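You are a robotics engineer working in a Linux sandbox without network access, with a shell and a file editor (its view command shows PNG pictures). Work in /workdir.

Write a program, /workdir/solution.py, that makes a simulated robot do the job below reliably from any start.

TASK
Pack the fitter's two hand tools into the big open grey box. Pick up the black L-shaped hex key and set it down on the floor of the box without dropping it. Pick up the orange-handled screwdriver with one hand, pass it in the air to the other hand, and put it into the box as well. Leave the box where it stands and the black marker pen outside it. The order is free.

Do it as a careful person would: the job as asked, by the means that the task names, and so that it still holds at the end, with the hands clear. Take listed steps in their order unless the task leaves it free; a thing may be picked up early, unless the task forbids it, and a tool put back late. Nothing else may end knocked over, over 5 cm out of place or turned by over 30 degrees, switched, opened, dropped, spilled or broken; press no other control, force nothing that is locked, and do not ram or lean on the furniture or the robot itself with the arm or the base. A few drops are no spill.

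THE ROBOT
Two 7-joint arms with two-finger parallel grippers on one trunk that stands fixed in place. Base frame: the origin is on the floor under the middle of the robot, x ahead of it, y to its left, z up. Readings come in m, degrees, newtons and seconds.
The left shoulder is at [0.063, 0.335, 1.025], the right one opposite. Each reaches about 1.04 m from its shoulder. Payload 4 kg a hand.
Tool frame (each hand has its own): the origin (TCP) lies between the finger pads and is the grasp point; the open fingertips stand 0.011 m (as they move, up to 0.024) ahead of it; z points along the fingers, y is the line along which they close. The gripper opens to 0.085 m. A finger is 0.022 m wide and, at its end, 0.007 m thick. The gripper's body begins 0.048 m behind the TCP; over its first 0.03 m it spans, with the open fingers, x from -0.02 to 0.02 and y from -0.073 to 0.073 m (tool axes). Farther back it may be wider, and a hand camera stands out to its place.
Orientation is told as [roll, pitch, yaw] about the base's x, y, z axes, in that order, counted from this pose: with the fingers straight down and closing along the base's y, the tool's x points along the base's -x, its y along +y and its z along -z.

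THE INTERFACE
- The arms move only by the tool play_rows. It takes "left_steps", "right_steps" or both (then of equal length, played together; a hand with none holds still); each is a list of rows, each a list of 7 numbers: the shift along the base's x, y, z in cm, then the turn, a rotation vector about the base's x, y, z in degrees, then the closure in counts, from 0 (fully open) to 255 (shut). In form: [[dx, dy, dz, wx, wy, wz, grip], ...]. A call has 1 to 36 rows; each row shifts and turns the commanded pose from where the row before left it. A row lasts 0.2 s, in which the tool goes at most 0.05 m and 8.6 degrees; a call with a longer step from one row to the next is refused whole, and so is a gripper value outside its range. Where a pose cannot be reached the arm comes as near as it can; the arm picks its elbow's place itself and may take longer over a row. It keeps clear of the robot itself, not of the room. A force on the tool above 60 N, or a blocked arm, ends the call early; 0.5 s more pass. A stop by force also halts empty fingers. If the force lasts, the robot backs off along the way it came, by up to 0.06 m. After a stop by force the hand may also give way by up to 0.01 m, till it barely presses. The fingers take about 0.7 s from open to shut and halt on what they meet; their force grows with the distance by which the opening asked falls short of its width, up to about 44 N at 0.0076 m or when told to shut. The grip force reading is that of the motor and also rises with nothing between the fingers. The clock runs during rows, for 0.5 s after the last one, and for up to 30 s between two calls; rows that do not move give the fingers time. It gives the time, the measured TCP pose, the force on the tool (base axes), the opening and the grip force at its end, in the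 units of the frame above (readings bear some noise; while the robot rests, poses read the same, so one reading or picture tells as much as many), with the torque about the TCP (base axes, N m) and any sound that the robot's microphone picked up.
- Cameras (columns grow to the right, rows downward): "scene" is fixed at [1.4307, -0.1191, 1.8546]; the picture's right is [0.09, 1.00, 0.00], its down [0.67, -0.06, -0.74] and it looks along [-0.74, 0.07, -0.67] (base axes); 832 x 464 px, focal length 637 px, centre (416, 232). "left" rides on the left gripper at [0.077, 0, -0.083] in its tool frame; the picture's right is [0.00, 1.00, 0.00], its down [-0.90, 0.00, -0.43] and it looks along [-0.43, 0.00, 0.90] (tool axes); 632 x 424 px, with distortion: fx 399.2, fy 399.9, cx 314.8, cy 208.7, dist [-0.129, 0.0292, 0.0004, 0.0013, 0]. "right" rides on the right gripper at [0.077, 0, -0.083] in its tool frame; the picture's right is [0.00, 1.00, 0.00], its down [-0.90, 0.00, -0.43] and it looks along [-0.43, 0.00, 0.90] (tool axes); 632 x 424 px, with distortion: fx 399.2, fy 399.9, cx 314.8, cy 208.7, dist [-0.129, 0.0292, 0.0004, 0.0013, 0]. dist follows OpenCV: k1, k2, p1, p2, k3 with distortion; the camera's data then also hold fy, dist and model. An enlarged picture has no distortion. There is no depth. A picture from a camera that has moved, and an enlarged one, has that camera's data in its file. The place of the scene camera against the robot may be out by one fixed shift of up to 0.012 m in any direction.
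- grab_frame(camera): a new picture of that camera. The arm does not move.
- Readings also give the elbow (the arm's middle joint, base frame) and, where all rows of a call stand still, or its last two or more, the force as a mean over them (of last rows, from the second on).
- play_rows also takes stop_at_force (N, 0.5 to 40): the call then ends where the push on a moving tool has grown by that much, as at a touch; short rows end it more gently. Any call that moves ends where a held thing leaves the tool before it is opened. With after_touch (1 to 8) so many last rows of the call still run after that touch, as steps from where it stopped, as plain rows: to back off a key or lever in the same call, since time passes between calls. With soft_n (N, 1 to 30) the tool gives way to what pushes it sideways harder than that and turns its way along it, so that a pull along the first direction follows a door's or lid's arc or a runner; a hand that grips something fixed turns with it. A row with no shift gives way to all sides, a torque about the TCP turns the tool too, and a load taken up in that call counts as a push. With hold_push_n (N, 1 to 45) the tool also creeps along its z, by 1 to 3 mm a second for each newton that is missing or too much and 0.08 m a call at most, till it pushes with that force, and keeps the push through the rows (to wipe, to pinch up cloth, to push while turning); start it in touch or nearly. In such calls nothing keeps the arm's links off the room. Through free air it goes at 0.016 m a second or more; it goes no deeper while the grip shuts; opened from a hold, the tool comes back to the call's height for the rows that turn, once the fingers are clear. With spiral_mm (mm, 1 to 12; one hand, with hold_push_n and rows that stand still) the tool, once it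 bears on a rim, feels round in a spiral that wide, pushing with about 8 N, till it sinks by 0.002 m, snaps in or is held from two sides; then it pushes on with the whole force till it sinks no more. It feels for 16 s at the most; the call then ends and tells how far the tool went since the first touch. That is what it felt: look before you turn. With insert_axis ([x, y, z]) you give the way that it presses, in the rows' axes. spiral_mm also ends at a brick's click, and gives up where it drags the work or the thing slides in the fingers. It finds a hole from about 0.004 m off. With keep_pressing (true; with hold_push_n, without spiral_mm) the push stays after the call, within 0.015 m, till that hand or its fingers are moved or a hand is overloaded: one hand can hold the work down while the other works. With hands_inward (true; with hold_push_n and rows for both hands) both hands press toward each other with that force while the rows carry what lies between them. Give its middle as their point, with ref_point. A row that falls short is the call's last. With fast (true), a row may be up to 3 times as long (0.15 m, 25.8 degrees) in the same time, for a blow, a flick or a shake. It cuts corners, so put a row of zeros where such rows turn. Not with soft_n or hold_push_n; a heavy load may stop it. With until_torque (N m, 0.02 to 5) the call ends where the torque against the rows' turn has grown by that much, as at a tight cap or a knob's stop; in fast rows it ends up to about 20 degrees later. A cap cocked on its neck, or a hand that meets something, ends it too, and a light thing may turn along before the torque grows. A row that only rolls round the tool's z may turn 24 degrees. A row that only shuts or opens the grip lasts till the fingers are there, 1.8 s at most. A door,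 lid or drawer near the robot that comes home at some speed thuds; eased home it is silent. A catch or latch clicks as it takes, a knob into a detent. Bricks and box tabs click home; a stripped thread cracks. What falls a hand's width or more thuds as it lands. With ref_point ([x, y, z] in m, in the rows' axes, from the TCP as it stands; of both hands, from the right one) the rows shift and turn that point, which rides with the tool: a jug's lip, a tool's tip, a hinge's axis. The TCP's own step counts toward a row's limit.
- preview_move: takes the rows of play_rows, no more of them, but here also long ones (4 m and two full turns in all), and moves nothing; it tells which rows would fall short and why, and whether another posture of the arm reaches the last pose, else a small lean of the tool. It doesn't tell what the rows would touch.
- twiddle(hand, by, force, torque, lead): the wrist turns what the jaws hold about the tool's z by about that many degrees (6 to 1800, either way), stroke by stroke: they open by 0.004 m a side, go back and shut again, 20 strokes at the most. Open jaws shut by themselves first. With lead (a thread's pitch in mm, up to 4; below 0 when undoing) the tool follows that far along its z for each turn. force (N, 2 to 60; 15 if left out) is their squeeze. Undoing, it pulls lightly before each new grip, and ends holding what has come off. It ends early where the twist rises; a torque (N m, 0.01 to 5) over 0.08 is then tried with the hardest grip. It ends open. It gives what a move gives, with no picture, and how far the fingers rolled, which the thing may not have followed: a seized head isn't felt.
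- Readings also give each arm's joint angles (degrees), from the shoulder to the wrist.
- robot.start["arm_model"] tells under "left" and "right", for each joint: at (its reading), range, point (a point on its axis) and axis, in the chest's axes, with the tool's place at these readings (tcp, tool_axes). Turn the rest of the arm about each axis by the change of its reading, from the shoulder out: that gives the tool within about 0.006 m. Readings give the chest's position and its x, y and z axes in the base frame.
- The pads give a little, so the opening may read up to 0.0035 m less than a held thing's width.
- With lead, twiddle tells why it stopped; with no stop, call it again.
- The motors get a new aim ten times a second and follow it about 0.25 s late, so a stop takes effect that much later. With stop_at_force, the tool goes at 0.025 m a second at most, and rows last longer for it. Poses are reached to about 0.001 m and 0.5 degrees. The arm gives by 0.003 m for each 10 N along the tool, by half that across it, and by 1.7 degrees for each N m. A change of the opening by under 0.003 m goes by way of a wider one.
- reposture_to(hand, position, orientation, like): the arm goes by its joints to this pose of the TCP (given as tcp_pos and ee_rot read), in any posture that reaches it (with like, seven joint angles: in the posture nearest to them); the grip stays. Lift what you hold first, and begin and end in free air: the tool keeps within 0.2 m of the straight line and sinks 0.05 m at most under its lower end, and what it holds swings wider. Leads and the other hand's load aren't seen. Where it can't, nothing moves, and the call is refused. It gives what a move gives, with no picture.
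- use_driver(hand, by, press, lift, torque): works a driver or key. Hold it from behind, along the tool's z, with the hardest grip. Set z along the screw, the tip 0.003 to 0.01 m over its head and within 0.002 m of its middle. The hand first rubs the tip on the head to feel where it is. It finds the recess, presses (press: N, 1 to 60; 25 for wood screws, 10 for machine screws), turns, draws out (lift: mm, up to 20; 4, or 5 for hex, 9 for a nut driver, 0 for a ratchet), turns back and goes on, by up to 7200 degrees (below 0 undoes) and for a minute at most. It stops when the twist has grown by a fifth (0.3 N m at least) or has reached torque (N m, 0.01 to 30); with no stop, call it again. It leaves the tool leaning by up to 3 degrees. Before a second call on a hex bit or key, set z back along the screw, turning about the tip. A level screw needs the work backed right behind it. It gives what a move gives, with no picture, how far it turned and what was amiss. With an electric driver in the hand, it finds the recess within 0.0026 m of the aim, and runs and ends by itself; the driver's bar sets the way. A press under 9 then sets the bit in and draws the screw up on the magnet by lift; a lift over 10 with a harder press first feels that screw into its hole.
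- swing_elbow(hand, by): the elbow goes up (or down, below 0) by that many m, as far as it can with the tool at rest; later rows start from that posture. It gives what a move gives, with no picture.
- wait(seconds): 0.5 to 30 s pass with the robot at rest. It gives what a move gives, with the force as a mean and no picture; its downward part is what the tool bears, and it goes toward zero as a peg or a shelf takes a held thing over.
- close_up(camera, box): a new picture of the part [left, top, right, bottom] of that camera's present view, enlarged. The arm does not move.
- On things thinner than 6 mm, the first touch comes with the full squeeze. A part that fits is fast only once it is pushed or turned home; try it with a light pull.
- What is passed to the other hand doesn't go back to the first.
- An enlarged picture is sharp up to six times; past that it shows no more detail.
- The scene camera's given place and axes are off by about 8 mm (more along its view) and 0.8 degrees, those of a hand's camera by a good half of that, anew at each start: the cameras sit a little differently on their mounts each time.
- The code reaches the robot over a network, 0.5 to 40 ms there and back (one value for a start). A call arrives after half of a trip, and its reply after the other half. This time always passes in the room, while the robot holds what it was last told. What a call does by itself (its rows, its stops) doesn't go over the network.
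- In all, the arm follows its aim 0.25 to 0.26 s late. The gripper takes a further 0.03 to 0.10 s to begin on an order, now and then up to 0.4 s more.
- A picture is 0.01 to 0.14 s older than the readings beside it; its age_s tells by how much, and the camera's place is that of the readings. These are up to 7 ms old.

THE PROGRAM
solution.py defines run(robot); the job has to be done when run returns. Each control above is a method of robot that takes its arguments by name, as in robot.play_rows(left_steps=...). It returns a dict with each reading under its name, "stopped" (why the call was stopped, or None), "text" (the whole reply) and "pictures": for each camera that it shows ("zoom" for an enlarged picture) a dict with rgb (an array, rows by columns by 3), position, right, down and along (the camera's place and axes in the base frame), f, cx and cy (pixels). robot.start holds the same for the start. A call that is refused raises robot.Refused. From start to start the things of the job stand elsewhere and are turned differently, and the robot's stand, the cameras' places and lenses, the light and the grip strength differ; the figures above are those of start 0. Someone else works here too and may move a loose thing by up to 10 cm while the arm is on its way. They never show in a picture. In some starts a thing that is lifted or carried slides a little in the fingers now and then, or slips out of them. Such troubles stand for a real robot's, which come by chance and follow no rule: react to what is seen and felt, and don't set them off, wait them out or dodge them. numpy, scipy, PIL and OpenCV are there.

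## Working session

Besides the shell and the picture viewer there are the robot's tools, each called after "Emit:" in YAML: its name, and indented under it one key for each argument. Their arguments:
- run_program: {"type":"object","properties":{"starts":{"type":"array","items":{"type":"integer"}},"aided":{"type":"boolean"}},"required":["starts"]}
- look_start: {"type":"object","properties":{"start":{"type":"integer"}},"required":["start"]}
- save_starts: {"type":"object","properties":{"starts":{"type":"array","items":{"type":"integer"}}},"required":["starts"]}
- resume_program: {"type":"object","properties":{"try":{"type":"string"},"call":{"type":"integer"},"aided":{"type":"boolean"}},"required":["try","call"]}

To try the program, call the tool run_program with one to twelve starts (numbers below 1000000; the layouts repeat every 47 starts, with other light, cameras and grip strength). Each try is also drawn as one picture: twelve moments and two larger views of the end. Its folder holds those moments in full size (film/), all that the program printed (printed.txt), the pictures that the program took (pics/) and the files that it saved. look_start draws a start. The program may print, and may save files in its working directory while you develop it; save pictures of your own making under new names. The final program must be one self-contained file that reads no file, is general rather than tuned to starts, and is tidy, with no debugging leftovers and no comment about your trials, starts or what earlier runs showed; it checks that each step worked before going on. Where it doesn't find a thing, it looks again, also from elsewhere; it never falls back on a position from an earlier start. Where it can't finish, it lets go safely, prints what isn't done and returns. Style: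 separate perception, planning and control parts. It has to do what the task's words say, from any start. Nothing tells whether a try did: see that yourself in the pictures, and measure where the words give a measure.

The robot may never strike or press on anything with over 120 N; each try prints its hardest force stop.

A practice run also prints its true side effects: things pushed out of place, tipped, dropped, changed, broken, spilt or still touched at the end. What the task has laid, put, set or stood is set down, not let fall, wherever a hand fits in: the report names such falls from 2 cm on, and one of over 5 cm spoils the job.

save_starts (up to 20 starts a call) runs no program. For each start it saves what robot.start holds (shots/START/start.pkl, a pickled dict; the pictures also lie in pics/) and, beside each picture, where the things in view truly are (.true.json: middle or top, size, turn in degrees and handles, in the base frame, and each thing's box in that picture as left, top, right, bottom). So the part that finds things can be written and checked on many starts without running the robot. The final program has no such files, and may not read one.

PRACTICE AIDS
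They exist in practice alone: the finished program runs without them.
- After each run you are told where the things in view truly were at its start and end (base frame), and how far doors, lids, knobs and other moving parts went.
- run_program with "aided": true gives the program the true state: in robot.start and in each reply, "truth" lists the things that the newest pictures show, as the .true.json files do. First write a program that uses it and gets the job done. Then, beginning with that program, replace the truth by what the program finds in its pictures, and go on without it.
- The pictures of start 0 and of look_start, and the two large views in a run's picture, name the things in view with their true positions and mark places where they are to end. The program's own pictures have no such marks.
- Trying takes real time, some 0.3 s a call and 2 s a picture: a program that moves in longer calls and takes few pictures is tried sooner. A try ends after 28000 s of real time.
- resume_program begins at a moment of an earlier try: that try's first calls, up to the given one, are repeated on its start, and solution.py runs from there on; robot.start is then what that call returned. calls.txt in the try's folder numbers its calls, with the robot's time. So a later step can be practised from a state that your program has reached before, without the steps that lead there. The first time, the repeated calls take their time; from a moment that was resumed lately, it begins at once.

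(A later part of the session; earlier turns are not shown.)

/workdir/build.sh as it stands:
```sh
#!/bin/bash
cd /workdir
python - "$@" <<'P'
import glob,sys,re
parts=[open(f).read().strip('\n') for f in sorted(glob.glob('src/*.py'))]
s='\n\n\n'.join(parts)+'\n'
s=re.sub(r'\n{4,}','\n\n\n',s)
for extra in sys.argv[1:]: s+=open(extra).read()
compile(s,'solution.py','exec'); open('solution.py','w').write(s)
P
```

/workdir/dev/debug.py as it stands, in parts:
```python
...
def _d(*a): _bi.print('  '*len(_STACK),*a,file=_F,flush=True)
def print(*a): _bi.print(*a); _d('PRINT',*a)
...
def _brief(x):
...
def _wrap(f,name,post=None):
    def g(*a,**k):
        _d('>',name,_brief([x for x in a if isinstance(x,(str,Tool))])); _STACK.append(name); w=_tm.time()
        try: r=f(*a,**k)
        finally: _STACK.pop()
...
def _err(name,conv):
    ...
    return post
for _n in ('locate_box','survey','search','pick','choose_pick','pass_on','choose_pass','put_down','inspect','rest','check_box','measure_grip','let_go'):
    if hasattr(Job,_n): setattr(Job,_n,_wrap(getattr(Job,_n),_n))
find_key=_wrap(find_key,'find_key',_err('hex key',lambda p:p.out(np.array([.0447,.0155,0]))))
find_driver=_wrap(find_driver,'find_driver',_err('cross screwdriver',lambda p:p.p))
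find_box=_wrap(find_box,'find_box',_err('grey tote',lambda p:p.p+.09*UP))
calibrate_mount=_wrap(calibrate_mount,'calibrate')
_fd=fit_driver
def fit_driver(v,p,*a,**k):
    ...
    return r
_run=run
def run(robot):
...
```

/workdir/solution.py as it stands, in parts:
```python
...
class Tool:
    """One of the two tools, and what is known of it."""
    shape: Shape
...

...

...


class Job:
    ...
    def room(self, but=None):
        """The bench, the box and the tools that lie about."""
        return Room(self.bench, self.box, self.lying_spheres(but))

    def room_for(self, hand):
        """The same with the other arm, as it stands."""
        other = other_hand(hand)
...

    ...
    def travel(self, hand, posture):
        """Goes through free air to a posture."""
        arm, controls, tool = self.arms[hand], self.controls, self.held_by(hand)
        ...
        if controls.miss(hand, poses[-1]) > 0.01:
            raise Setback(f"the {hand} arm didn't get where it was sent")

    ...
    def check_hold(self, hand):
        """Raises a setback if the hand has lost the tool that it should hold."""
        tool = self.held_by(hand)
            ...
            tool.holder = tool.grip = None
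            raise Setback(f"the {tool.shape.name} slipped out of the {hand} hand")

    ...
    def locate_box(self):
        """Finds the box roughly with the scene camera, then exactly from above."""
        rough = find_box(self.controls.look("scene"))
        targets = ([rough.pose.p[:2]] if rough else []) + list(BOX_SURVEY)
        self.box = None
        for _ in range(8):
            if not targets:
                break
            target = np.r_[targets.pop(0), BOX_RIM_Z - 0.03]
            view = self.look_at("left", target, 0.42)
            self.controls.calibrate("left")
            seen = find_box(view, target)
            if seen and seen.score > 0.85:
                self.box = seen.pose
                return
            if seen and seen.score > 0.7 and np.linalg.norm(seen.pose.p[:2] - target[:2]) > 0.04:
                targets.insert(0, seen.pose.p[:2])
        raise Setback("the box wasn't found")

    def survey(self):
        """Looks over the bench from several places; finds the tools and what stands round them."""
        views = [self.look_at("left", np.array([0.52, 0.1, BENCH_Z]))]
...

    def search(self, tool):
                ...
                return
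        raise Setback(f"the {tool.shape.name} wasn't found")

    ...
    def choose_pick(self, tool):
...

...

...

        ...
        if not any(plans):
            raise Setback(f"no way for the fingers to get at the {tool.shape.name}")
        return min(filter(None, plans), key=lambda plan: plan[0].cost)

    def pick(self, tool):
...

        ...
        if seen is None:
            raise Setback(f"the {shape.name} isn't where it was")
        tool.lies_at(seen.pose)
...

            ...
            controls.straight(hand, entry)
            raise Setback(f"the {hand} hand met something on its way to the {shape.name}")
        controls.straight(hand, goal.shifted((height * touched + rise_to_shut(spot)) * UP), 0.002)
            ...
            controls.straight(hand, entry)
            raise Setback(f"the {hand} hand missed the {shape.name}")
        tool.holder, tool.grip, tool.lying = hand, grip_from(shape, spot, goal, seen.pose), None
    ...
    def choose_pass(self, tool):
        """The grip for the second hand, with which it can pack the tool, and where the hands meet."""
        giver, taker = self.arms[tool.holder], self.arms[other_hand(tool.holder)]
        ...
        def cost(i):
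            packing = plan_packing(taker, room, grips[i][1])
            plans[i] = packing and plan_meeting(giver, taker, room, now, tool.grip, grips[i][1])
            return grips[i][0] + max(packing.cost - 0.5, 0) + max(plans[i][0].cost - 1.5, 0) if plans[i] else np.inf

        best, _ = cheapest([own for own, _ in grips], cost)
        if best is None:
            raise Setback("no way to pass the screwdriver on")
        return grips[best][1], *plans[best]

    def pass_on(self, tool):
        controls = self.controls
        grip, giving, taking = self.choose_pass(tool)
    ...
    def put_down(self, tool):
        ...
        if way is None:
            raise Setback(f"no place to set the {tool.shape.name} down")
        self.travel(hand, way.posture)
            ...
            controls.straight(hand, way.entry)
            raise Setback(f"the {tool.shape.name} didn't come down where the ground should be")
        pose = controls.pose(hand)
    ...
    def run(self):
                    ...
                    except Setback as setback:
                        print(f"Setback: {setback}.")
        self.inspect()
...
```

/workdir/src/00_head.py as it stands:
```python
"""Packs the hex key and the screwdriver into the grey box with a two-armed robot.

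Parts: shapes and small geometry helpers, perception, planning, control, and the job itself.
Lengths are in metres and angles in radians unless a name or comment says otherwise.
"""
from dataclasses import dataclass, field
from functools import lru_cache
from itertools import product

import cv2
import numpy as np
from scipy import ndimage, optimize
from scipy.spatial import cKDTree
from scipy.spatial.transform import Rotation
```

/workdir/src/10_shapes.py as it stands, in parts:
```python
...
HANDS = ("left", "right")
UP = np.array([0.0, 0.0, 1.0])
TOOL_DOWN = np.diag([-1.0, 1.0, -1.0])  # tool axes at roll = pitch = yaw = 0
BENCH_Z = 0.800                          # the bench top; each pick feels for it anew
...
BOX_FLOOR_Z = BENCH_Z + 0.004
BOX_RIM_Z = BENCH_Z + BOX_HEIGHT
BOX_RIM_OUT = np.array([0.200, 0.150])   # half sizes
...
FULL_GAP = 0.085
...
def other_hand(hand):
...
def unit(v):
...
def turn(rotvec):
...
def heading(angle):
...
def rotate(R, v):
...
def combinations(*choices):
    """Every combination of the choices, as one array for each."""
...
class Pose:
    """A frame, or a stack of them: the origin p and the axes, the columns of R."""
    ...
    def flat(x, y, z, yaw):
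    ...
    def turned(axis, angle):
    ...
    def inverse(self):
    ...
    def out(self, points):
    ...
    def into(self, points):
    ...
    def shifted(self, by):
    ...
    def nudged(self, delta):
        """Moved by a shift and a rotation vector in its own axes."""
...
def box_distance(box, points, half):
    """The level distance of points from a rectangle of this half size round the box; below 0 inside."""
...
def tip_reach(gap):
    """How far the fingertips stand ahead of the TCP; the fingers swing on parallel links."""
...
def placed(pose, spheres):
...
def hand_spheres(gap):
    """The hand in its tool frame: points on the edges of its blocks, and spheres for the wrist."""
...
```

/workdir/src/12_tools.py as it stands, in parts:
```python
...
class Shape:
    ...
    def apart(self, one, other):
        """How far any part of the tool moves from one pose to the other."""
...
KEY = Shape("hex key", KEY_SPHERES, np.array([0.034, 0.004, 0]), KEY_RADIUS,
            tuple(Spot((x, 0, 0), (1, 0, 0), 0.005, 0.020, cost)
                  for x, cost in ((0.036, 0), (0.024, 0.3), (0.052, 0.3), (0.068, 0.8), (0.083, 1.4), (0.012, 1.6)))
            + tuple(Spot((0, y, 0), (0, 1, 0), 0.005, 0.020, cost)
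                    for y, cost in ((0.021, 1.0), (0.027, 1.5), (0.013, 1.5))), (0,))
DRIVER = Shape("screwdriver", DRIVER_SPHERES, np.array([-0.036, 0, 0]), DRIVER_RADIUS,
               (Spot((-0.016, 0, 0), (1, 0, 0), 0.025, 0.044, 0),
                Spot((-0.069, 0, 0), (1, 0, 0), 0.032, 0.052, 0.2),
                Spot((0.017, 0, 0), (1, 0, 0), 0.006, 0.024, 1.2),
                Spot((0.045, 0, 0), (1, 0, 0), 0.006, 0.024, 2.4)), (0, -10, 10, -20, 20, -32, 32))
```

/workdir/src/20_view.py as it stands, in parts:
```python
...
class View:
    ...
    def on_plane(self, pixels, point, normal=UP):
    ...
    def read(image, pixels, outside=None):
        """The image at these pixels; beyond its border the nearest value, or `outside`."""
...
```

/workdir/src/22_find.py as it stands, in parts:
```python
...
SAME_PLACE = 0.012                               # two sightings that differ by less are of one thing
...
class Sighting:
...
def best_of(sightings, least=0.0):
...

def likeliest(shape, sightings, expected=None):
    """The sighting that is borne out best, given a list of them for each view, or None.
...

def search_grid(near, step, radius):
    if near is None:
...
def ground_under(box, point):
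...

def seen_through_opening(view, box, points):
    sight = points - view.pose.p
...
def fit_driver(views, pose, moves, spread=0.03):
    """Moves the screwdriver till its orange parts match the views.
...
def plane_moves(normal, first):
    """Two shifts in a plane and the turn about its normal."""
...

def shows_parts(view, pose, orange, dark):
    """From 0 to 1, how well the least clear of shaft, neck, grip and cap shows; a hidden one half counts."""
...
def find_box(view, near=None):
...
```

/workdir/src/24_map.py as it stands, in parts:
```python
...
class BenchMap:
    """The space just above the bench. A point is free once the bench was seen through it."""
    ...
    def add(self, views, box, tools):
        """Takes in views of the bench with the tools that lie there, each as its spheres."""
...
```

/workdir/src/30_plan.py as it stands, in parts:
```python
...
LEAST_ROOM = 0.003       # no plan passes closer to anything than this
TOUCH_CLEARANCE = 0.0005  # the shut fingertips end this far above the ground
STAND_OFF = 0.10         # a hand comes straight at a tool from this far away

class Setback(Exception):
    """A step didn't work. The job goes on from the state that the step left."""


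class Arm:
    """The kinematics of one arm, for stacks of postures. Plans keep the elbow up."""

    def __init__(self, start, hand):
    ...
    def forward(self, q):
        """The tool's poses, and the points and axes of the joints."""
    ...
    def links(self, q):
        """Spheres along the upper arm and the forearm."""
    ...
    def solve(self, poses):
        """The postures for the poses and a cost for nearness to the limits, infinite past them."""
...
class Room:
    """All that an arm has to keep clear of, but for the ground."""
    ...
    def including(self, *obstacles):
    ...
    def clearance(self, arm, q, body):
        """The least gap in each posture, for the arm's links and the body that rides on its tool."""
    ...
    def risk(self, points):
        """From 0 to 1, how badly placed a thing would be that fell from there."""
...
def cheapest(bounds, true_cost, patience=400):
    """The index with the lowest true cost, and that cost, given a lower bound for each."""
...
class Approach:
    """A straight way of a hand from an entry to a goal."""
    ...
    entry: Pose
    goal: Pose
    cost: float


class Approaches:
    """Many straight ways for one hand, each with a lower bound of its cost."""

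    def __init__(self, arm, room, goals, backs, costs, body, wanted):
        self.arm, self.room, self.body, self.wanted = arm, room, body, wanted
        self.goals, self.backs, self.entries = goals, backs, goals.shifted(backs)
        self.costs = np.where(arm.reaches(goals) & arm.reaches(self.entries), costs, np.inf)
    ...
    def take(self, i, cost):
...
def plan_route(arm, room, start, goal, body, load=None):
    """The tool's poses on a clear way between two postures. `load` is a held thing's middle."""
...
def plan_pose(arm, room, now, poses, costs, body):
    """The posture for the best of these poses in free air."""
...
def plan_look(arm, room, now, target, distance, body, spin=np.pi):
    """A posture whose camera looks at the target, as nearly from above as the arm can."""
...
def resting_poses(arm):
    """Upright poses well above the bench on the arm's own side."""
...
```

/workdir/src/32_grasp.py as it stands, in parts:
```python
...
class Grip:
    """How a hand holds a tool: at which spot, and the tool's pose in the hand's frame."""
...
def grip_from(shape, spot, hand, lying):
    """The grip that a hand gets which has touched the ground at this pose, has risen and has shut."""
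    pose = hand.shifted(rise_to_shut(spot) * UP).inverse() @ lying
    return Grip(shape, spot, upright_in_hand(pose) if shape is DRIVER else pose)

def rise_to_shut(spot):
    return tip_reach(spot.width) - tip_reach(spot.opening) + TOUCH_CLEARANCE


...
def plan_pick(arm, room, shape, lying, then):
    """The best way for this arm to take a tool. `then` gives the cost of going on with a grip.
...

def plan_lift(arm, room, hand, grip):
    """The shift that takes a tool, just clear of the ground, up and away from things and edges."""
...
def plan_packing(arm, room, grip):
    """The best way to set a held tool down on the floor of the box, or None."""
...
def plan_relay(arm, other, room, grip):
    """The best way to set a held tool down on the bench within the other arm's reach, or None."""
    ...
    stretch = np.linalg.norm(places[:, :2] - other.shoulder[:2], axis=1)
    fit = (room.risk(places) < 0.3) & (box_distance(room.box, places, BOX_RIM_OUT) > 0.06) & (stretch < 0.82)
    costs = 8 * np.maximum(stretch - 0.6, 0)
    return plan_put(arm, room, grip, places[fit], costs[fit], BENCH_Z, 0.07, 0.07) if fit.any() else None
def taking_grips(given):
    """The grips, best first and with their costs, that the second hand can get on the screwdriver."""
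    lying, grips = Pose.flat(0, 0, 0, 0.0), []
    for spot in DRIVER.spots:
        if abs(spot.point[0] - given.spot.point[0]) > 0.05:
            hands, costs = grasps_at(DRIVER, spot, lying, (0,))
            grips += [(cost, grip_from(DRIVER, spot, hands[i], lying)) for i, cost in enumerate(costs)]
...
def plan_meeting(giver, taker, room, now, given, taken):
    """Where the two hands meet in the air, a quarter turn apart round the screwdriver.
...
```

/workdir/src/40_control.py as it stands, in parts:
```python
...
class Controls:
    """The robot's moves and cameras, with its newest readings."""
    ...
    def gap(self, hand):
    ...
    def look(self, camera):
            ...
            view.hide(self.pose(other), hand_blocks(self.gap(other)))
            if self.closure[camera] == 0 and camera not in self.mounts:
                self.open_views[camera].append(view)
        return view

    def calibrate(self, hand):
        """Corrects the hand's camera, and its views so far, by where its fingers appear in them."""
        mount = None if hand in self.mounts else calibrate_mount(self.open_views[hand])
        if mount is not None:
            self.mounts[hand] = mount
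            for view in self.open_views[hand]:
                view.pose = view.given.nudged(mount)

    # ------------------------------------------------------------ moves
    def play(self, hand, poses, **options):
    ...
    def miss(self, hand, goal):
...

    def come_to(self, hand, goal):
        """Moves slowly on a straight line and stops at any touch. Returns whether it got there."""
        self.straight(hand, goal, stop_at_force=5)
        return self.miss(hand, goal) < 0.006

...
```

```bash
cd /workdir; python - <<'P'
s=open('src/22_find.py').read()
a=s.index('def likeliest'); b=s.index('def search_grid')
s=s[:a]+'''def likeliest(shape, sightings, expected=None, doubted=()):
    """The place that is borne out best, given the sightings in each view, with its support as the score.

    What only looks like the tool stands higher than it, and so seems to move from view to view.
    """
    def support(pose):
        def same(other):
            return other is not None and shape.apart(other, pose) < SAME_PLACE

        scores = np.array([max((s.score for s in seen if same(s.pose)), default=0) for seen in sightings])
        return (np.sum(np.maximum(scores - 0.45, 0) ** 1.5) + 0.15 * same(expected)) * 0.4 ** sum(map(same, doubted))

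    return best_of(Sighting(s.pose, support(s.pose) + 0.01 * s.score) for seen in sightings for s in seen)


'''+s[b:]
s=s.replace('''def seen_through_opening''','''def laid_flat(box, pose, shape):
    """How a tool would lie if it came straight down from this pose."""
    side = -1 if pose.R[2, 2] < 0 else 1
    z = ground_under(box, pose.out(shape.middle)) + shape.height
    return Pose(np.r_[pose.p[:2], z], turn(pose.yaw * UP) * (1, side, side))


def seen_through_opening''')
s=s.replace('''def shows_parts''','''def find_held_driver(views, hand, expected):
    """The screwdriver between a hand's pads, where it may have slid and tilted."""
    moves, best = plane_moves(hand.R[:, 1], hand.R[:, 0]), None
    for tilt, slide in sorted(product((0, -0.3, 0.3, -0.6, 0.6), (0, -0.025, 0.025)), key=np.linalg.norm):
        start = hand.nudged([0, 0, 0, 0, tilt, 0]) @ hand.inverse() @ expected.nudged([slide, 0, 0, 0, 0, 0])
        best = best_of([best, fit_driver(views, start, moves)])
        if best and best.score > 0.75:
            break
    return best_of([best], 0.55)


def shows_parts''')
open('src/22_find.py','w').write(s)

s=open('src/30_plan.py').read()
s=s.replace("TOUCH_CLEARANCE = 0.0005  # the shut fingertips end this far above the ground\n","PRESS = 0.001            # fingers shut while they are sent this far into the ground, or the key escapes\n")
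open('src/30_plan.py','w').write(s)

s=open('src/32_grasp.py').read()
s=s.replace("hand.shifted(rise_to_shut(spot) * UP).inverse()","hand.shifted(tip_growth(spot) * UP).inverse()")
s=s.replace('''def rise_to_shut(spot):
    return tip_reach(spot.width) - tip_reach(spot.opening) + TOUCH_CLEARANCE
''','''def tip_growth(spot):
    """How far the fingertips swing forward as they shut on a spot."""
    return tip_reach(spot.width) - tip_reach(spot.opening)
''')
s=s.replace('''def plan_lift''','''def plan_slide(arm, room, shape, lying):
    """The best way to press shut fingers on a tool that is hemmed in, and to slide it into the open.

    Returns the approach and the level shift, or None.
    """
    spheres = placed(lying, shape.spheres)
    sides, lengths = combinations(np.radians(np.arange(0, 360, 20)), (0.05, 0.09))
    shifts = lengths[:, None] * heading(sides)
    paths = np.linspace(0, np.pad(shifts, ((0, 0), (0, 1))), 10, axis=1)
    gaps = np.minimum(room.gaps(spheres + paths[:, :, None]).min(axis=2), 0.05)
    useful = (gaps.min(axis=1) > gaps[:, 0] - 0.003) & (gaps[:, -1] > gaps[:, 0] + 0.008)
    useful &= lying.out(shape.middle)[0] + shifts[:, 0] > room.bench.front + 0.04
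    tops = (spheres[:, :3] + spheres[:, 3:] * UP)[spheres[:, 3] > 0.95 * shape.height][::2]
    shift, top, flip, lean = combinations(np.flatnonzero(useful), range(len(tops)), (0, np.pi), np.radians((15, 30, 45)))
    if not len(shift):
        return None
    ahead = heading(sides[shift])
    R = turn(lean[:, None] * np.cross(UP, ahead)) @ Pose.turned(UP, sides[shift] + flip).R @ TOOL_DOWN
    edge = np.c_[-0.011 * np.sign(R[:, 2, 0]), 0 * lean, np.full(len(R), tip_reach(0))]
    hands = Pose(tops[top] - rotate(R, edge) - 0.001 * ahead, R)
    costs = lean ** 2 + 4 * lengths[shift] + 40 * (0.05 - gaps[shift, -1])
    costs += 15 * np.linalg.norm(tops[top] - lying.out(shape.middle), axis=1)
    starts, ends = (Approaches(arm, room, poses, -STAND_OFF * R[..., 2], costs / 2, hand_spheres(0), 0.016)
                    for poses in (hands, hands.shifted(shifts[shift])))
    index, total = cheapest(starts.bounds + ends.bounds, lambda i: starts.cost(i) + ends.cost(i))
    return None if index is None else (starts.take(index, total), shifts[shift[index]])


def plan_lift''')
s=s.replace('''    lying, grips = Pose.flat(0, 0, 0, 0.0), []
    for spot in DRIVER.spots:
        if abs(spot.point[0] - given.spot.point[0]) > 0.05:''','''    lying, grips = Pose.flat(0, 0, 0, 0.0), []
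    held_at = given.pose.into(0.5 * tip_reach(given.spot.width) * UP)[0]
    for spot in DRIVER.spots:
        if abs(spot.point[0] - held_at) > 0.042:''')
s=s.replace('''    fit = (room.risk(places) < 0.3) & (box_distance(room.box, places, BOX_RIM_OUT) > 0.06) & (stretch < 0.82)
''','''    fit = (room.risk(places) < 0.3) & (box_distance(room.box, places, BOX_RIM_OUT) > 0.06)
''')
open('src/32_grasp.py','w').write(s)
P
cat > src/50_task.py <<'P'
# =====================================================================================
# The job
# =====================================================================================

SURVEY_DISTANCE = 0.42
BENCH_SURVEY = ((0.52, 0.10), (0.48, -0.10), (0.48, -0.40), (0.72, -0.40), (0.72, -0.12), (0.58, -0.25))
BENCH_FRINGE = ((0.55, -0.62), (0.55, 0.42), (0.92, -0.15), (0.92, -0.45))
BOX_SURVEY = ((0.72, 0.18), (0.92, 0.18), (0.58, 0.15), (0.75, 0.38), (0.75, -0.05))
SURE = 0.2           # the support at which a sighting needs no further look
MOST_SETBACKS = 12   # with one tool, before it is given up
MOST_STEPS = 70


@dataclass(eq=False)
class Tool:
    """One of the two tools, and what is known of it."""
    shape: Shape
    find: Callable
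    lying: Pose = None      # where it was seen to lie, as long as that is believed
    guess: Pose = None      # where to look for it first
    doubted: list = field(default_factory=list)  # places where a close look didn't find it
    holder: str = None
    grip: Grip = None
    receiver: str = None    # the hand that it was passed to
    set_down: bool = False  # whether it was last let go of on the floor of the box
    setbacks: int = 0       # in all
    failures: int = 0       # since a hand last took it or set it down

    @property
    def needs_passing(self):
        return self.shape is DRIVER and self.receiver is None

    def taken(self, hand, grip):
        self.holder, self.grip, self.lying, self.set_down, self.failures = hand, grip, None, False, 0

    def left(self, guess):
        self.holder, self.grip, self.lying, self.guess = None, None, None, guess


class Job:
    def __init__(self, robot):
        self.controls = Controls(robot)
        self.arms = {hand: Arm(robot.start, hand) for hand in HANDS}
        self.tools = [Tool(KEY, find_key), Tool(DRIVER, find_driver)]
        self.bench, self.box = BenchMap(), None
        self.box_known = self.bench_known = self.inspected = False

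    # ------------------------------------------------------------ what is where

    def held_by(self, hand):
        return next((tool for tool in self.tools if tool.holder == hand), None)

    def packed(self, tool):
        return tool.set_down and tool.lying is not None and ground_under(self.box, tool.lying.p) == BOX_FLOOR_Z

    def body(self, hand):
        tool = self.held_by(hand)
        return tool.grip.body if tool else hand_spheres(round(self.controls.gap(hand), 2))

    def lying_spheres(self, but=None):
        return [placed(tool.lying, tool.shape.spheres) for tool in self.tools if tool.lying and tool is not but]

    def room(self, but=None):
        """The bench, the box and the tools that lie about."""
        return Room(self.bench, self.box, self.lying_spheres(but))

    def room_for(self, hand):
        """The same with the other arm, as it stands."""
        other = other_hand(hand)
        return self.room().including(placed(self.controls.pose(other), self.body(other)),
                                     self.arms[other].links(self.controls.posture(other)[None])[0])

    def check_hold(self, hand):
        """Raises a setback if the hand has lost the tool that it should hold."""
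        tool = self.held_by(hand)
        if tool and self.controls.gap(hand) < 0.0015:
            tool.left(laid_flat(self.box, self.controls.pose(hand) @ tool.grip.pose, tool.shape))
            raise Setback(f"the {tool.shape.name} slipped out of the {hand} hand")

    # ------------------------------------------------------------ moving about

    def travel(self, hand, posture):
        """Goes through free air to a posture."""
        arm, controls, tool = self.arms[hand], self.controls, self.held_by(hand)
        load = tool.grip.pose.out(tool.shape.middle) if tool else None
        poses = plan_route(arm, self.room_for(hand), controls.posture(hand), posture, self.body(hand), load)
        stopped = controls.play(hand, poses)
        self.check_hold(hand)
        if not stopped and np.abs(controls.posture(hand) - posture).max() > 0.35:
            controls.raise_elbow(hand, arm.forward(posture[None])[1][0, 3, 2])
            self.check_hold(hand)
        if not stopped and controls.miss(hand, poses[-1]) > 0.005:
            controls.straight(hand, poses[-1])
            self.check_hold(hand)
        if controls.miss(hand, poses[-1]) > 0.01:
            raise Setback(f"the {hand} arm didn't get where it was sent")

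    def rest(self, hand):
        arm, poses = self.arms[hand], resting_poses(self.arms[hand])
        if np.linalg.norm(self.controls.pose(hand).p - poses.p[0]) > 0.02:
            now, costs = self.controls.posture(hand), np.zeros(len(poses.p))
            self.travel(hand, plan_pose(arm, self.room_for(hand), now, poses, costs, self.body(hand)))

    def look_here(self, hand):
        """Takes a picture; an empty hand first opens out of its camera's way, if it has room."""
        posture, wide = self.controls.posture(hand)[None], hand_spheres(FULL_GAP)
        if not self.held_by(hand) and self.room_for(hand).clearance(self.arms[hand], posture, wide)[0] > 0.008:
            self.controls.set_gap(hand, FULL_GAP)
        return self.controls.look(hand)

    def look_at(self, target, distance=SURVEY_DISTANCE, spin=np.pi):
        """Looks down at a point with the nearer hand."""
        hand = "left" if target[1] > -0.02 else "right"
        self.rest(other_hand(hand))
        body = self.body(hand) if self.held_by(hand) else hand_spheres(FULL_GAP)
        now = self.controls.posture(hand)
        self.travel(hand, plan_look(self.arms[hand], self.room_for(hand), now, target, distance, body, spin))
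        view = self.look_here(hand)
        self.controls.calibrate(hand)
        return view

    def looks(self, places, z=BENCH_Z, spin=np.pi):
        """Yields a view of each place that a camera can be brought over."""
        for place in places:
            try:
                yield self.look_at(np.r_[place[:2], z], spin=spin)
            except Setback as setback:
                print(f"A look was left out: {setback}.")

    # ------------------------------------------------------------ looking for things

    def locate_box(self):
        """Finds the box roughly with the scene camera, then exactly from above."""
        rough = self.box or getattr(find_box(self.controls.look("scene")), "pose", None)
        places, fair = ([rough.p] if rough else []) + list(BOX_SURVEY), []
        for view in self.looks(iter(lambda: places.pop(0) if places else (), ()), BOX_RIM_Z - 0.03):
            seen = find_box(view, view.on_plane([view.centre], BOX_RIM_Z * UP)[0])
            if seen and seen.score > 0.85:
                fair = [seen]
                break
            if seen and seen.score > 0.7:
                places[:0] = [seen.pose.p] * (len(fair) < 2)
                fair.append(seen)
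        if not fair:
            raise Setback("the box wasn't found")
        self.box, self.box_known = best_of(fair).pose, True

    def survey(self):
        """Looks over the bench from several places; finds the tools and what stands round them."""
        views = list(self.looks(BENCH_SURVEY))
        for tool in self.tools:
            if not self.packed(tool):
                self.believe(tool, [tool.find(view, self.box) for view in views], least=SURE)
        self.bench = BenchMap()
        self.bench.add(views, self.box, self.lying_spheres())
        self.bench_known = True

    def believe(self, tool, sightings, least=0.0):
        """Takes the likeliest of the sightings for the tool's place. Returns whether there is one."""
        seen = best_of([likeliest(tool.shape, sightings, tool.guess, tool.doubted)], least)
        tool.lying = seen and seen.pose
        tool.guess = tool.lying or tool.guess
        return seen is not None

    def search(self, tool):
        """Looks for a tool where it should be, then in the box and all over the bench."""
        first = [tool.guess.out(tool.shape.middle)] if tool.guess else []
        views, sightings = [], []
        for view in chain(self.looks(first), self.looks(first, spin=np.pi / 2), self.looks([self.box.p, *BENCH_SURVEY])):
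            views.append(view)
            sightings.append(tool.find(view, self.box, tool.guess if len(views) <= 2 * len(first) else None))
            if self.believe(tool, sightings, least=SURE):
                break
        else:
            if not self.believe(tool, sightings, least=0.06):
                views += self.looks(BENCH_FRINGE)
                if not self.believe(tool, sightings + [tool.find(view, self.box) for view in views[len(sightings):]]):
                    tool.setbacks += MOST_SETBACKS // 2
                    raise Setback(f"the {tool.shape.name} wasn't found")
        if ground_under(self.box, tool.lying.p) == BENCH_Z:
            self.bench.add(views, self.box, self.lying_spheres())

    def inspect(self):
        """Looks into the box; a tool that isn't seen there has to be searched for."""
        for view in self.looks([self.box.p]):
            for tool in filter(self.packed, self.tools):
                self.believe(tool, [tool.find(view, self.box, tool.guess)], least=SURE)
        self.inspected = True

    # ------------------------------------------------------------ picking up

    def plan_picks(self, tool):
        """Each hand's best way to take the tool, judged also by what has to follow it."""
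        room, known = self.room(but=tool), {}

        def packing_cost(hand, grip):
            kind = hand, grip.spot.rod, tuple(np.round(grip.pose.R[2], 1))
            if kind not in known:
                plan = plan_packing(self.arms[hand], room, grip)
                known[kind] = min(plan.cost if plan else np.inf, 8)
            return known[kind]

        def then(hand, grip):
            if tool.needs_passing:
                return 4 * np.linalg.norm(self.box.p - self.arms[other_hand(hand)].shoulder)
            return packing_cost(hand, grip) + 20 * (tool.receiver == other_hand(hand))

        return [plan_pick(arm, room, tool.shape, tool.lying, then) for arm in self.arms.values()]

    def come_down_on(self, tool, way, gap):
        """Looks at the tool from an approach's entry, then feels down to its goal, corrected by that look.

        Returns the corrected approach.
        """
        controls, hand, shape, planned_for = self.controls, way.hand, tool.shape, tool.lying
        self.rest(other_hand(hand))
        if controls.gap(hand) > gap and self.room().clearance(self.arms[hand], way.posture[None], self.body(hand))[0] < 0.01:
            controls.set_gap(hand, gap)
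        self.travel(hand, way.posture)
        if not self.believe(tool, [tool.find(self.look_here(hand), self.box, planned_for)]):
            tool.doubted.append(planned_for)
            raise Setback(f"the {shape.name} isn't where it was")
        way = way.moved(tool.lying @ planned_for.inverse())
        if shape.apart(tool.lying, planned_for) > SAME_PLACE:
            raise Setback(f"the {shape.name} lies elsewhere than it seemed to")
        if self.room(but=tool).gaps(placed(way.goal, hand_spheres(gap))).min() < LEAST_ROOM - 0.001:
            raise Setback(f"the {shape.name} lies closer to other things than it seemed to")

        controls.set_gap(hand, gap)
        controls.straight(hand, way.entry)
        if controls.come_to(hand, way.short_of_goal(0.008)):
            controls.feel_down(hand, way.goal, 0.004)
        if controls.pose(hand).p[2] - way.goal.p[2] > 0.003:
            controls.straight(hand, way.entry)
            raise Setback(f"the {hand} hand met something on its way to the {shape.name}")
        return way.moved(Pose.flat(0, 0, min(controls.pose(hand).p[2] - way.goal.p[2], 0), 0.0))

    def fetch(self, tool):
        """Picks the tool up or, where the fingers can't get round it, first slides it into the open."""
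        plans, act = self.plan_picks(tool), self.pick
        if not any(plans):
            room, act = self.room(but=tool), self.slide
            plans = [plan_slide(arm, room, tool.shape, tool.lying) for arm in self.arms.values()]
        if not any(plans):
            tool.lying = None
            raise Setback(f"no way for the fingers to get at the {tool.shape.name}")
        act(tool, *min(filter(None, plans), key=lambda plan: plan[0].cost))

    def slide(self, tool, way, shift):
        controls, hand = self.controls, way.hand
        way = self.come_down_on(tool, way, 0)
        pressed = way.goal.shifted(-1.5 * PRESS * UP)
        controls.straight(hand, pressed, 0.002)
        controls.straight(hand, controls.pose(hand).shifted(shift), 0.005, stop_at_force=12)
        done = (controls.pose(hand).p - way.goal.p) * (1, 1, 0)
        controls.straight(hand, way.entry.shifted(done), 0.012)
        tool.left(tool.lying.shifted(done))

    def pick(self, tool, way, spot):
        controls, hand, shape = self.controls, way.hand, tool.shape
        way = self.come_down_on(tool, way, spot.opening)
        controls.straight(hand, way.goal.shifted((tip_growth(spot) - PRESS) * UP), 0.002)
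        if not controls.shut_on(hand, spot.width):
            controls.set_gap(hand, spot.opening)
            controls.straight(hand, way.entry)
            raise Setback(f"the {hand} hand missed the {shape.name}")
        tool.taken(hand, grip_from(shape, spot, way.goal, tool.lying))
        if tool.receiver != hand:
            tool.receiver = None

        lift = plan_lift(self.arms[hand], self.room(), controls.pose(hand), tool.grip)
        start = controls.pose(hand).shifted(0.008 * UP)
        for goal, step in ((start, 0.005), (start.shifted(lift), 0.012)):
            controls.straight(hand, goal, step)
            self.check_hold(hand)

    # ------------------------------------------------------------ passing on

    def plan_pass(self, tool):
        """The grip for the second hand, with which it can pack the tool, and where the hands meet."""
        giver, taker = self.arms[tool.holder], self.arms[other_hand(tool.holder)]
        grips, room, now, plans = taking_grips(tool.grip), self.room(), self.controls.posture(tool.holder), {}

        def cost(i):
            packing = plan_packing(taker, room, grips[i][1])
            plans[i] = plan_meeting(giver, taker, room, now, tool.grip, grips[i][1])
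            if plans[i] is None:
                return np.inf
            return grips[i][0] + (max(packing.cost - 0.5, 0) if packing else 12) + max(plans[i][0].cost - 1.5, 0)

        best, _ = cheapest([own for own, _ in grips], cost, 24)
        if best is None:
            raise Setback("no way to pass the screwdriver on")
        return grips[best][1], *plans[best]

    def pass_on(self, tool):
        controls, planned_for = self.controls, tool.grip.pose
        grip, giving, taking = self.plan_pass(tool)
        giver, taker = giving.hand, taking.hand
        self.rest(taker)
        self.travel(giver, self.arms[giver].solve(giving.goal[None])[0][0])
        controls.set_gap(taker, FULL_GAP)
        self.travel(taker, taking.posture)

        views, hand = [controls.look(giver), controls.look(taker)], controls.pose(giver)
        self.check_hold(giver)
        seen = find_held_driver(views, hand, hand @ planned_for)
        if seen is None:
            raise Setback(f"the screwdriver isn't seen in the {giver} hand")
        tool.grip = Grip(DRIVER, tool.grip.spot, hand.inverse() @ seen.pose)
        if DRIVER.apart(tool.grip.pose, planned_for) > 0.02:
            raise Setback(f"the screwdriver has slid in the {giver} hand")
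        taking = taking.moved(seen.pose @ (giving.goal @ planned_for).inverse())

        controls.set_gap(taker, grip.spot.opening)
        controls.straight(taker, taking.entry)
        if not (controls.come_to(taker, taking.goal) and controls.shut_on(taker, grip.spot.width)):
            controls.set_gap(taker, grip.spot.opening)
            controls.straight(taker, taking.entry)
            self.check_hold(giver)
            raise Setback(f"the {taker} hand didn't get hold of the screwdriver")
        controls.set_gap(giver, controls.gap(giver) + 0.02)
        tool.taken(taker, grip)
        tool.receiver = taker
        controls.straight(giver, giving.entry, 0.012)
        self.check_hold(taker)

    # ------------------------------------------------------------ putting down

    def pack(self, tool):
        """Sets the tool down in the box or, if this hand can't get there, on the bench for another try."""
        way = plan_packing(self.arms[tool.holder], self.room(), tool.grip)
        if way is None:
            self.set_aside(tool)
        else:
            self.put_down(tool, way)
            tool.set_down, self.inspected = True, False

    def set_aside(self, tool):
        other = self.arms[other_hand(tool.holder)]
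        way = plan_relay(self.arms[tool.holder], other, self.room(), tool.grip)
        if way is None:
            raise Setback(f"no place to set the {tool.shape.name} down")
        self.put_down(tool, way)

    def put_down(self, tool, way):
        """Lowers the tool till it is felt to rest on the ground, lets go, draws back and looks at it."""
        controls, hand = self.controls, way.hand

        def height():
            self.check_hold(hand)
            return controls.pose(hand).p[2] - way.goal.p[2]

        self.rest(other_hand(hand))
        self.travel(hand, way.posture)
        touched = not controls.come_to(hand, way.short_of_goal(0.01))
        if height() < 0.02 and not touched:
            touched = controls.feel_down(hand, way.goal, 0.025)
        if 0.004 < height() < 0.06:
            controls.straight(hand, way.goal, 0.002, stop_at_force=8)  # a tool that hangs askew is levelled
        if height() > 0.02 or not touched:
            controls.straight(hand, way.entry)
            self.check_hold(hand)
            self.box_known = False
            raise Setback(f"the {tool.shape.name} didn't come down where the ground should be")

        pose = controls.pose(hand)
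        if abs(pose.R[2, 1]) > 0.1:
            controls.straight(hand, pose.shifted(0.007 * abs(pose.R[2, 1]) * UP), 0.002)
        controls.set_gap(hand, controls.gap(hand) + 0.014)
        tool.left(laid_flat(self.box, pose @ tool.grip.pose, tool.shape))
        controls.straight(hand, controls.pose(hand).shifted(-0.012 * pose.R[:, 2]), 0.005)
        controls.straight(hand, way.entry, 0.015)
        self.believe(tool, [tool.find(self.look_here(hand), self.box, tool.guess)], least=SURE)

    # ------------------------------------------------------------ the whole job

    def next_tool(self):
        """The tool to work on: one in a hand, else the one that has given the least trouble."""
        open_tools = [tool for tool in self.tools if not self.packed(tool) and tool.setbacks < MOST_SETBACKS]
        return min(open_tools, key=lambda tool: (tool.holder is None, not tool.set_down, tool.failures // 4), default=None)

    def advance(self, tool):
        """Does the next step."""
        if not self.box_known:
            self.locate_box()
        elif tool is None:
            self.inspect()
        elif tool.holder is None:
            step = self.survey if not self.bench_known else partial(self.fetch if tool.lying else self.search, tool)
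            step()
        elif tool.failures >= 4:
            self.set_aside(tool)
        elif tool.needs_passing:
            self.pass_on(tool)
        else:
            self.pack(tool)

    def work(self):
        for _ in range(MOST_STEPS):
            tool = self.next_tool()
            if tool is None and (self.inspected or self.box is None):
                return
            try:
                self.advance(tool)
            except Setback as setback:
                print(f"Setback: {setback}.")
                if tool:
                    tool.setbacks += 1
                    tool.failures += 1
                    if tool.holder is None and tool.failures % 3 == 0:
                        self.box_known = self.bench_known = False

    def finish(self):
        """Sets down what is still held, takes the hands out of the way and tells how things stand."""
        steps = [partial(self.set_aside, tool) for tool in self.tools if tool.holder]
        for step in steps + [partial(self.rest, hand) for hand in HANDS * 2]:
            try:
                step()
            except Setback as setback:
                print(f"Setback: {setback}.")
        for tool in self.tools:
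            print(f"The {tool.shape.name} is packed." if self.packed(tool) else f"Not done: the {tool.shape.name} isn't packed.")


def run(robot):
    job = Job(robot)
    job.work()
    job.finish()
P
python - <<'P'
s=open('/workdir/src/30_plan.py').read()
s=s.replace('''    goal: Pose
    cost: float

''','''    goal: Pose
    cost: float

    def moved(self, by):
        return Approach(self.hand, self.posture, by @ self.entry, by @ self.goal, self.cost)

    def short_of_goal(self, distance):
        return self.goal.shifted(distance * unit(self.entry.p - self.goal.p))

''')
open('/workdir/src/30_plan.py','w').write(s)
s=open('/workdir/src/40_control.py').read()
s=s.replace('''    def come_to(''','''    def shut_on(self, hand, width):
        """Shuts the fingers. Returns whether they hold something about that wide."""
        self.set_gap(hand, 0)
        return 0.4 * width < self.gap(hand) < width + 0.008

    def come_to(''')
s=s.replace('''        self.straight(hand, goal, stop_at_force=5)
        return self.miss(hand, goal) < 0.006''','''        return not self.straight(hand, goal, stop_at_force=5) and self.miss(hand, goal) < 0.006''')
s=s.replace('''        """Corrects the hand's camera, and its views so far, by where its fingers appear in them."""
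        mount = None if hand in self.mounts else calibrate_mount(self.open_views[hand])
        if mount is not None:
            self.mounts[hand] = mount
            for view in self.open_views[hand]:
                view.pose = view.given.nudged(mount)
''','''        """Corrects the hand's camera, and its first views, by where its fingers appear in them."""
        views = self.open_views[hand]
        if len(views) > self.calibrated_on[hand]:
            self.calibrated_on[hand] = len(views)
            mount = calibrate_mount(views)
            if mount is not None:
                self.mounts[hand] = mount
                for view in views:
                    view.pose = view.given.nudged(mount)
''')
s=s.replace('''            if self.closure[camera] == 0 and camera not in self.mounts:
                self.open_views[camera].append(view)
''','''            if self.closure[camera] == 0 and (len(self.open_views[camera]) < 6 or camera not in self.mounts):
                self.open_views[camera].append(view)
                self.calibrate(camera)
''')
s=s.replace('''        views = self.open_views[hand]
        if len(views) > self.calibrated_on[hand]:
            self.calibrated_on[hand] = len(views)
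            mount = calibrate_mount(views)
            if mount is not None:
                self.mounts[hand] = mount
                for view in views:
                    view.pose = view.given.nudged(mount)
''','''        mount = calibrate_mount(self.open_views[hand])
        if mount is not None:
            self.mounts[hand] = mount
            for view in self.open_views[hand]:
                view.pose = view.given.nudged(mount)
''')
open('/workdir/src/40_control.py','w').write(s)
s=open('/workdir/src/50_task.py').read()
s=s.replace('''        view = self.look_here(hand)
        self.controls.calibrate(hand)
        return view
''','''        return self.look_here(hand)
''')
open('/workdir/src/50_task.py','w').write(s)
s=open('/workdir/src/00_head.py').read()
s=s.replace("from functools import lru_cache\nfrom itertools import product","from functools import lru_cache, partial\nfrom itertools import chain, product\nfrom typing import Callable")
open('/workdir/src/00_head.py','w').write(s)
P
```

```text
(no output)
```

```bash
cd /workdir; python - <<'P'
s=open('/workdir/src/50_task.py').read()
def rep(a,b):
    global s
    assert s.count(a)==1,(s.count(a),a); s=s.replace(a,b)
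a=s.index('        rough = self.box or'); b=s.index('    def survey')
s=s[:a]+'''        rough = find_box(self.controls.look("scene"))
        places = [box.p for box in (self.box, rough and rough.pose) if box] + list(BOX_SURVEY)
        found = []
        while places and not best_of(found, 0.85):
            place = places.pop(0)
            for view in self.looks([place], BOX_RIM_Z - 0.03):
                found.append(best_of([find_box(view, np.array(place))], 0.7))
                if found[-1] and sum(map(bool, found)) < 3:
                    places.insert(0, found[-1].pose.p)
        if not any(found):
            raise Setback("the box wasn't found", weight=MOST_SETBACKS)
        self.box, self.box_known = best_of(found).pose, True

'''+s[b:]
rep('''                self.believe(tool, [tool.find(view, self.box) for view in views], least=SURE)
''','''                tool.believe([tool.find(view, self.box) for view in views], SURE)
''')
a=s.index('    def believe'); b=s.index('    def inspect')
s=s[:a]+'''    def search(self, tool):
        """Looks for a tool where it should be, then in the box and all over the bench."""
        first = [tool.guess.out(tool.shape.middle)] if tool.guess else []
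        rounds = ((first, np.pi, tool.guess), (first, np.pi / 2, tool.guess),
                  ([self.box.p, *BENCH_SURVEY], np.pi, None), (BENCH_FRINGE, np.pi, None))
        views, sightings = [], []
        for places, spin, expected in rounds:
            for view in self.looks(places, spin=spin):
                views.append(view)
                sightings.append(tool.find(view, self.box, expected))
                if tool.believe(sightings, SURE):
                    break
            if tool.lying:
                break
        if not tool.believe(sightings):
            raise Setback(f"the {tool.shape.name} wasn't found", weight=MOST_SETBACKS // 2)
        if ground_under(self.box, tool.lying.p) == BENCH_Z:
            self.bench.add(views, self.box, self.lying_spheres())

'''+s[b:]
rep("self.believe(tool, [tool.find(view, self.box, tool.guess)], least=SURE)","tool.believe([tool.find(view, self.box, tool.guess)], SURE)")
rep("self.believe(tool, [tool.find(self.look_here(hand), self.box, tool.guess)], least=SURE)","tool.believe([tool.find(self.look_here(hand), self.box, tool.guess)], SURE)")
rep("if not self.believe(tool, [tool.find(self.look_here(hand), self.box, planned_for)]):","if not tool.believe([tool.find(self.look_here(hand), self.box, planned_for)], SURE / 2, doubting=False):")
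rep('''    def taken(self''','''    def believe(self, sightings, least=0.0, doubting=True):
        """Takes the likeliest of the sightings for the tool's place. Returns whether there is one."""
        seen = best_of([likeliest(self.shape, sightings, self.guess, self.doubted if doubting else ())], least)
        self.lying = seen and seen.pose
        self.guess = self.lying or self.guess
        return seen is not None

    def taken(self''')
rep('''                return 4 * np.linalg.norm(self.box.p - self.arms[other_hand(hand)].shoulder)
''','''                return packing_cost(other_hand(hand), taking_grips(grip)[0][1])
''')
rep('''            tool.lying = None
            raise Setback(f"no way for''','''            tool.doubted.append(tool.lying)
            tool.lying = None
            raise Setback(f"no way for''')
rep('''            controls.straight(hand, way.entry)
            raise Setback(f"the {hand} hand missed''','''            controls.straight(hand, way.entry)
            tool.doubted.append(tool.lying)
            raise Setback(f"the {hand} hand missed''')
rep('''            plans[i] = plan_meeting(giver, taker, room, now, tool.grip, grips[i][1])
            if plans[i] is None:
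                return np.inf
            return grips[i][0] + (max(packing.cost - 0.5, 0) if packing else 12) + max(plans[i][0].cost - 1.5, 0)

        best, _ = cheapest([own for own, _ in grips], cost, 24)
        if best is None:
            raise Setback("no way to pass the screwdriver on")
        return grips[best][1], *plans[best]

    def pass_on(self, tool):
        controls, planned_for = self.controls, tool.grip.pose
        grip, giving, taking = self.plan_pass(tool)
        giver, taker = giving.hand, taking.hand
''','''            plans[i] = packing and plan_meeting(giver, taker, room, now, tool.grip, grips[i][1])
            return grips[i][0] + max(packing.cost - 0.5, 0) + max(plans[i][0].cost - 1.5, 0) if plans[i] else np.inf

        best, _ = cheapest([own for own, _ in grips], cost, 24)
        return None if best is None else (grips[best][1], *plans[best])

    def pass_on(self, tool, grip, giving, taking):
        controls, planned_for = self.controls, tool.grip.pose
        giver, taker = giving.hand, taking.hand
''')
a=s.index('    def pack(self'); b=s.index('    def put_down')
s=s[:a]+'''    def carry_on(self, tool):
        """Passes a held tool on or packs it; where that can't be done, it goes onto the bench for a new grip."""
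        if tool.failures < 4 and tool.needs_passing:
            plan = self.plan_pass(tool)
            if plan:
                return self.pass_on(tool, *plan)
        elif tool.failures < 4:
            way = plan_packing(self.arms[tool.holder], self.room(), tool.grip)
            if way:
                self.put_down(tool, way)
                tool.set_down, self.inspected = True, False
                return
        tool.setbacks += 2
        self.set_aside(tool)

    def set_aside(self, tool):
        other = self.arms[other_hand(tool.holder)]
        way = plan_relay(self.arms[tool.holder], other, self.room(), tool.grip)
        if way is None:
            raise Setback(f"no place to set the {tool.shape.name} down")
        self.put_down(tool, way)

'''+s[b:]
rep('''        touched = not controls.come_to(hand, way.short_of_goal(0.01))
        if height() < 0.02 and not touched:
''','''        touched = controls.straight(hand, way.short_of_goal(0.01), stop_at_force=5)
        if height() < 0.02 and not touched:
''')
rep('''if not self.packed(tool) and tool.setbacks < MOST_SETBACKS]''','''if tool.holder or not self.packed(tool) and tool.setbacks < MOST_SETBACKS]''')
rep('''        elif tool.holder is None:
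            step = self.survey if not self.bench_known else partial(self.fetch if tool.lying else self.search, tool)
            step()
        elif tool.failures >= 4:
            self.set_aside(tool)
        elif tool.needs_passing:
            self.pass_on(tool)
        else:
            self.pack(tool)
''','''        elif tool.holder:
            self.carry_on(tool)
        elif not self.bench_known:
            self.survey()
        elif tool.lying is None:
            self.search(tool)
        else:
            self.fetch(tool)
''')
rep("tool.setbacks += 1\n","tool.setbacks += setback.weight\n")
rep("if tool is None and (self.inspected or self.box is None):","if tool is None and (self.inspected or not self.box_known):")
open('/workdir/src/50_task.py','w').write(s)
s=open('/workdir/src/30_plan.py').read()
rep('''the state that the step left."""
''','''the state that the step left."""

    def __init__(self, what, weight=1):
        super().__init__(what)
        self.weight = weight
''')
open('/workdir/src/30_plan.py','w').write(s)
s=open('/workdir/src/00_head.py').read()
rep("import chain, product","import product")
open('/workdir/src/00_head.py','w').write(s)

s=open('/workdir/dev/debug.py').read()
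rep("('locate_box','survey','search','pick','choose_pick','pass_on','choose_pass','put_down','inspect','rest','check_box','measure_grip','let_go')","('locate_box','survey','search','pick','slide','plan_picks','pass_on','plan_pass','put_down','set_aside','inspect','finish','check_box')")
a=s.index('find_key=_wrap'); b=s.index("find_box=_wrap")
s=s[:a]+'''_ERR={KEY:_err('hex key',lambda p:p.out(np.array([.0447,.0155,0]))),DRIVER:_err('cross screwdriver',lambda p:p.p)}
_lk=likeliest
def likeliest(shape,sightings,*a):
    r=_lk(shape,sightings,*a); _d('SEEN',shape.name,[round(float(max([x.score for x in s],default=0)),2) for s in sightings],_brief(r),_ERR[shape](r) if r else '')
    return r
'''+s[b:]
rep("calibrate_mount=_wrap(calibrate_mount,'calibrate')\n",'''_cm=calibrate_mount
def calibrate_mount(v):
    r=_cm(v); _d('cal',v[0].camera,len(v),r); return r
''')
a=s.index('_fd=fit_driver'); b=s.index('_run=run')
s=s[:a]+'''_fd=find_held_driver
def find_held_driver(v,h,p):
    r=_fd(v,h,p)
    _d('HELD',_brief(r),r and 'apart %.1f'%(1000*DRIVER.apart(p,r.pose)),r and 'tilt %.1f'%np.degrees(np.arcsin(r.pose.R[2,0])),r and _ERR[DRIVER](r))
    return r
_pd=Job.put_down
def _put(self,tool,way):
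    _d('way',_brief(way)); return _pd(self,tool,way)
Job.put_down=_put
'''+s[b:]
rep("        _d('>',name,","        if name!='find_box': _d('>',name,")
rep("if isinstance(x,Tool)]));","if isinstance(x,Tool)]));") if False else None
s=s.replace("(str,Tool))])); _STACK.append(name); w=_tm.time()","(str,Tool))]))\n        _STACK.append(name); w=_tm.time()")
open('/workdir/dev/debug.py','w').write(s)
P
./build.sh dev/debug.py && python -m pyflakes solution.py 2>/dev/null | head; python -c "import solution"; rm -f dbg.txt
```

```text
(no output)
```

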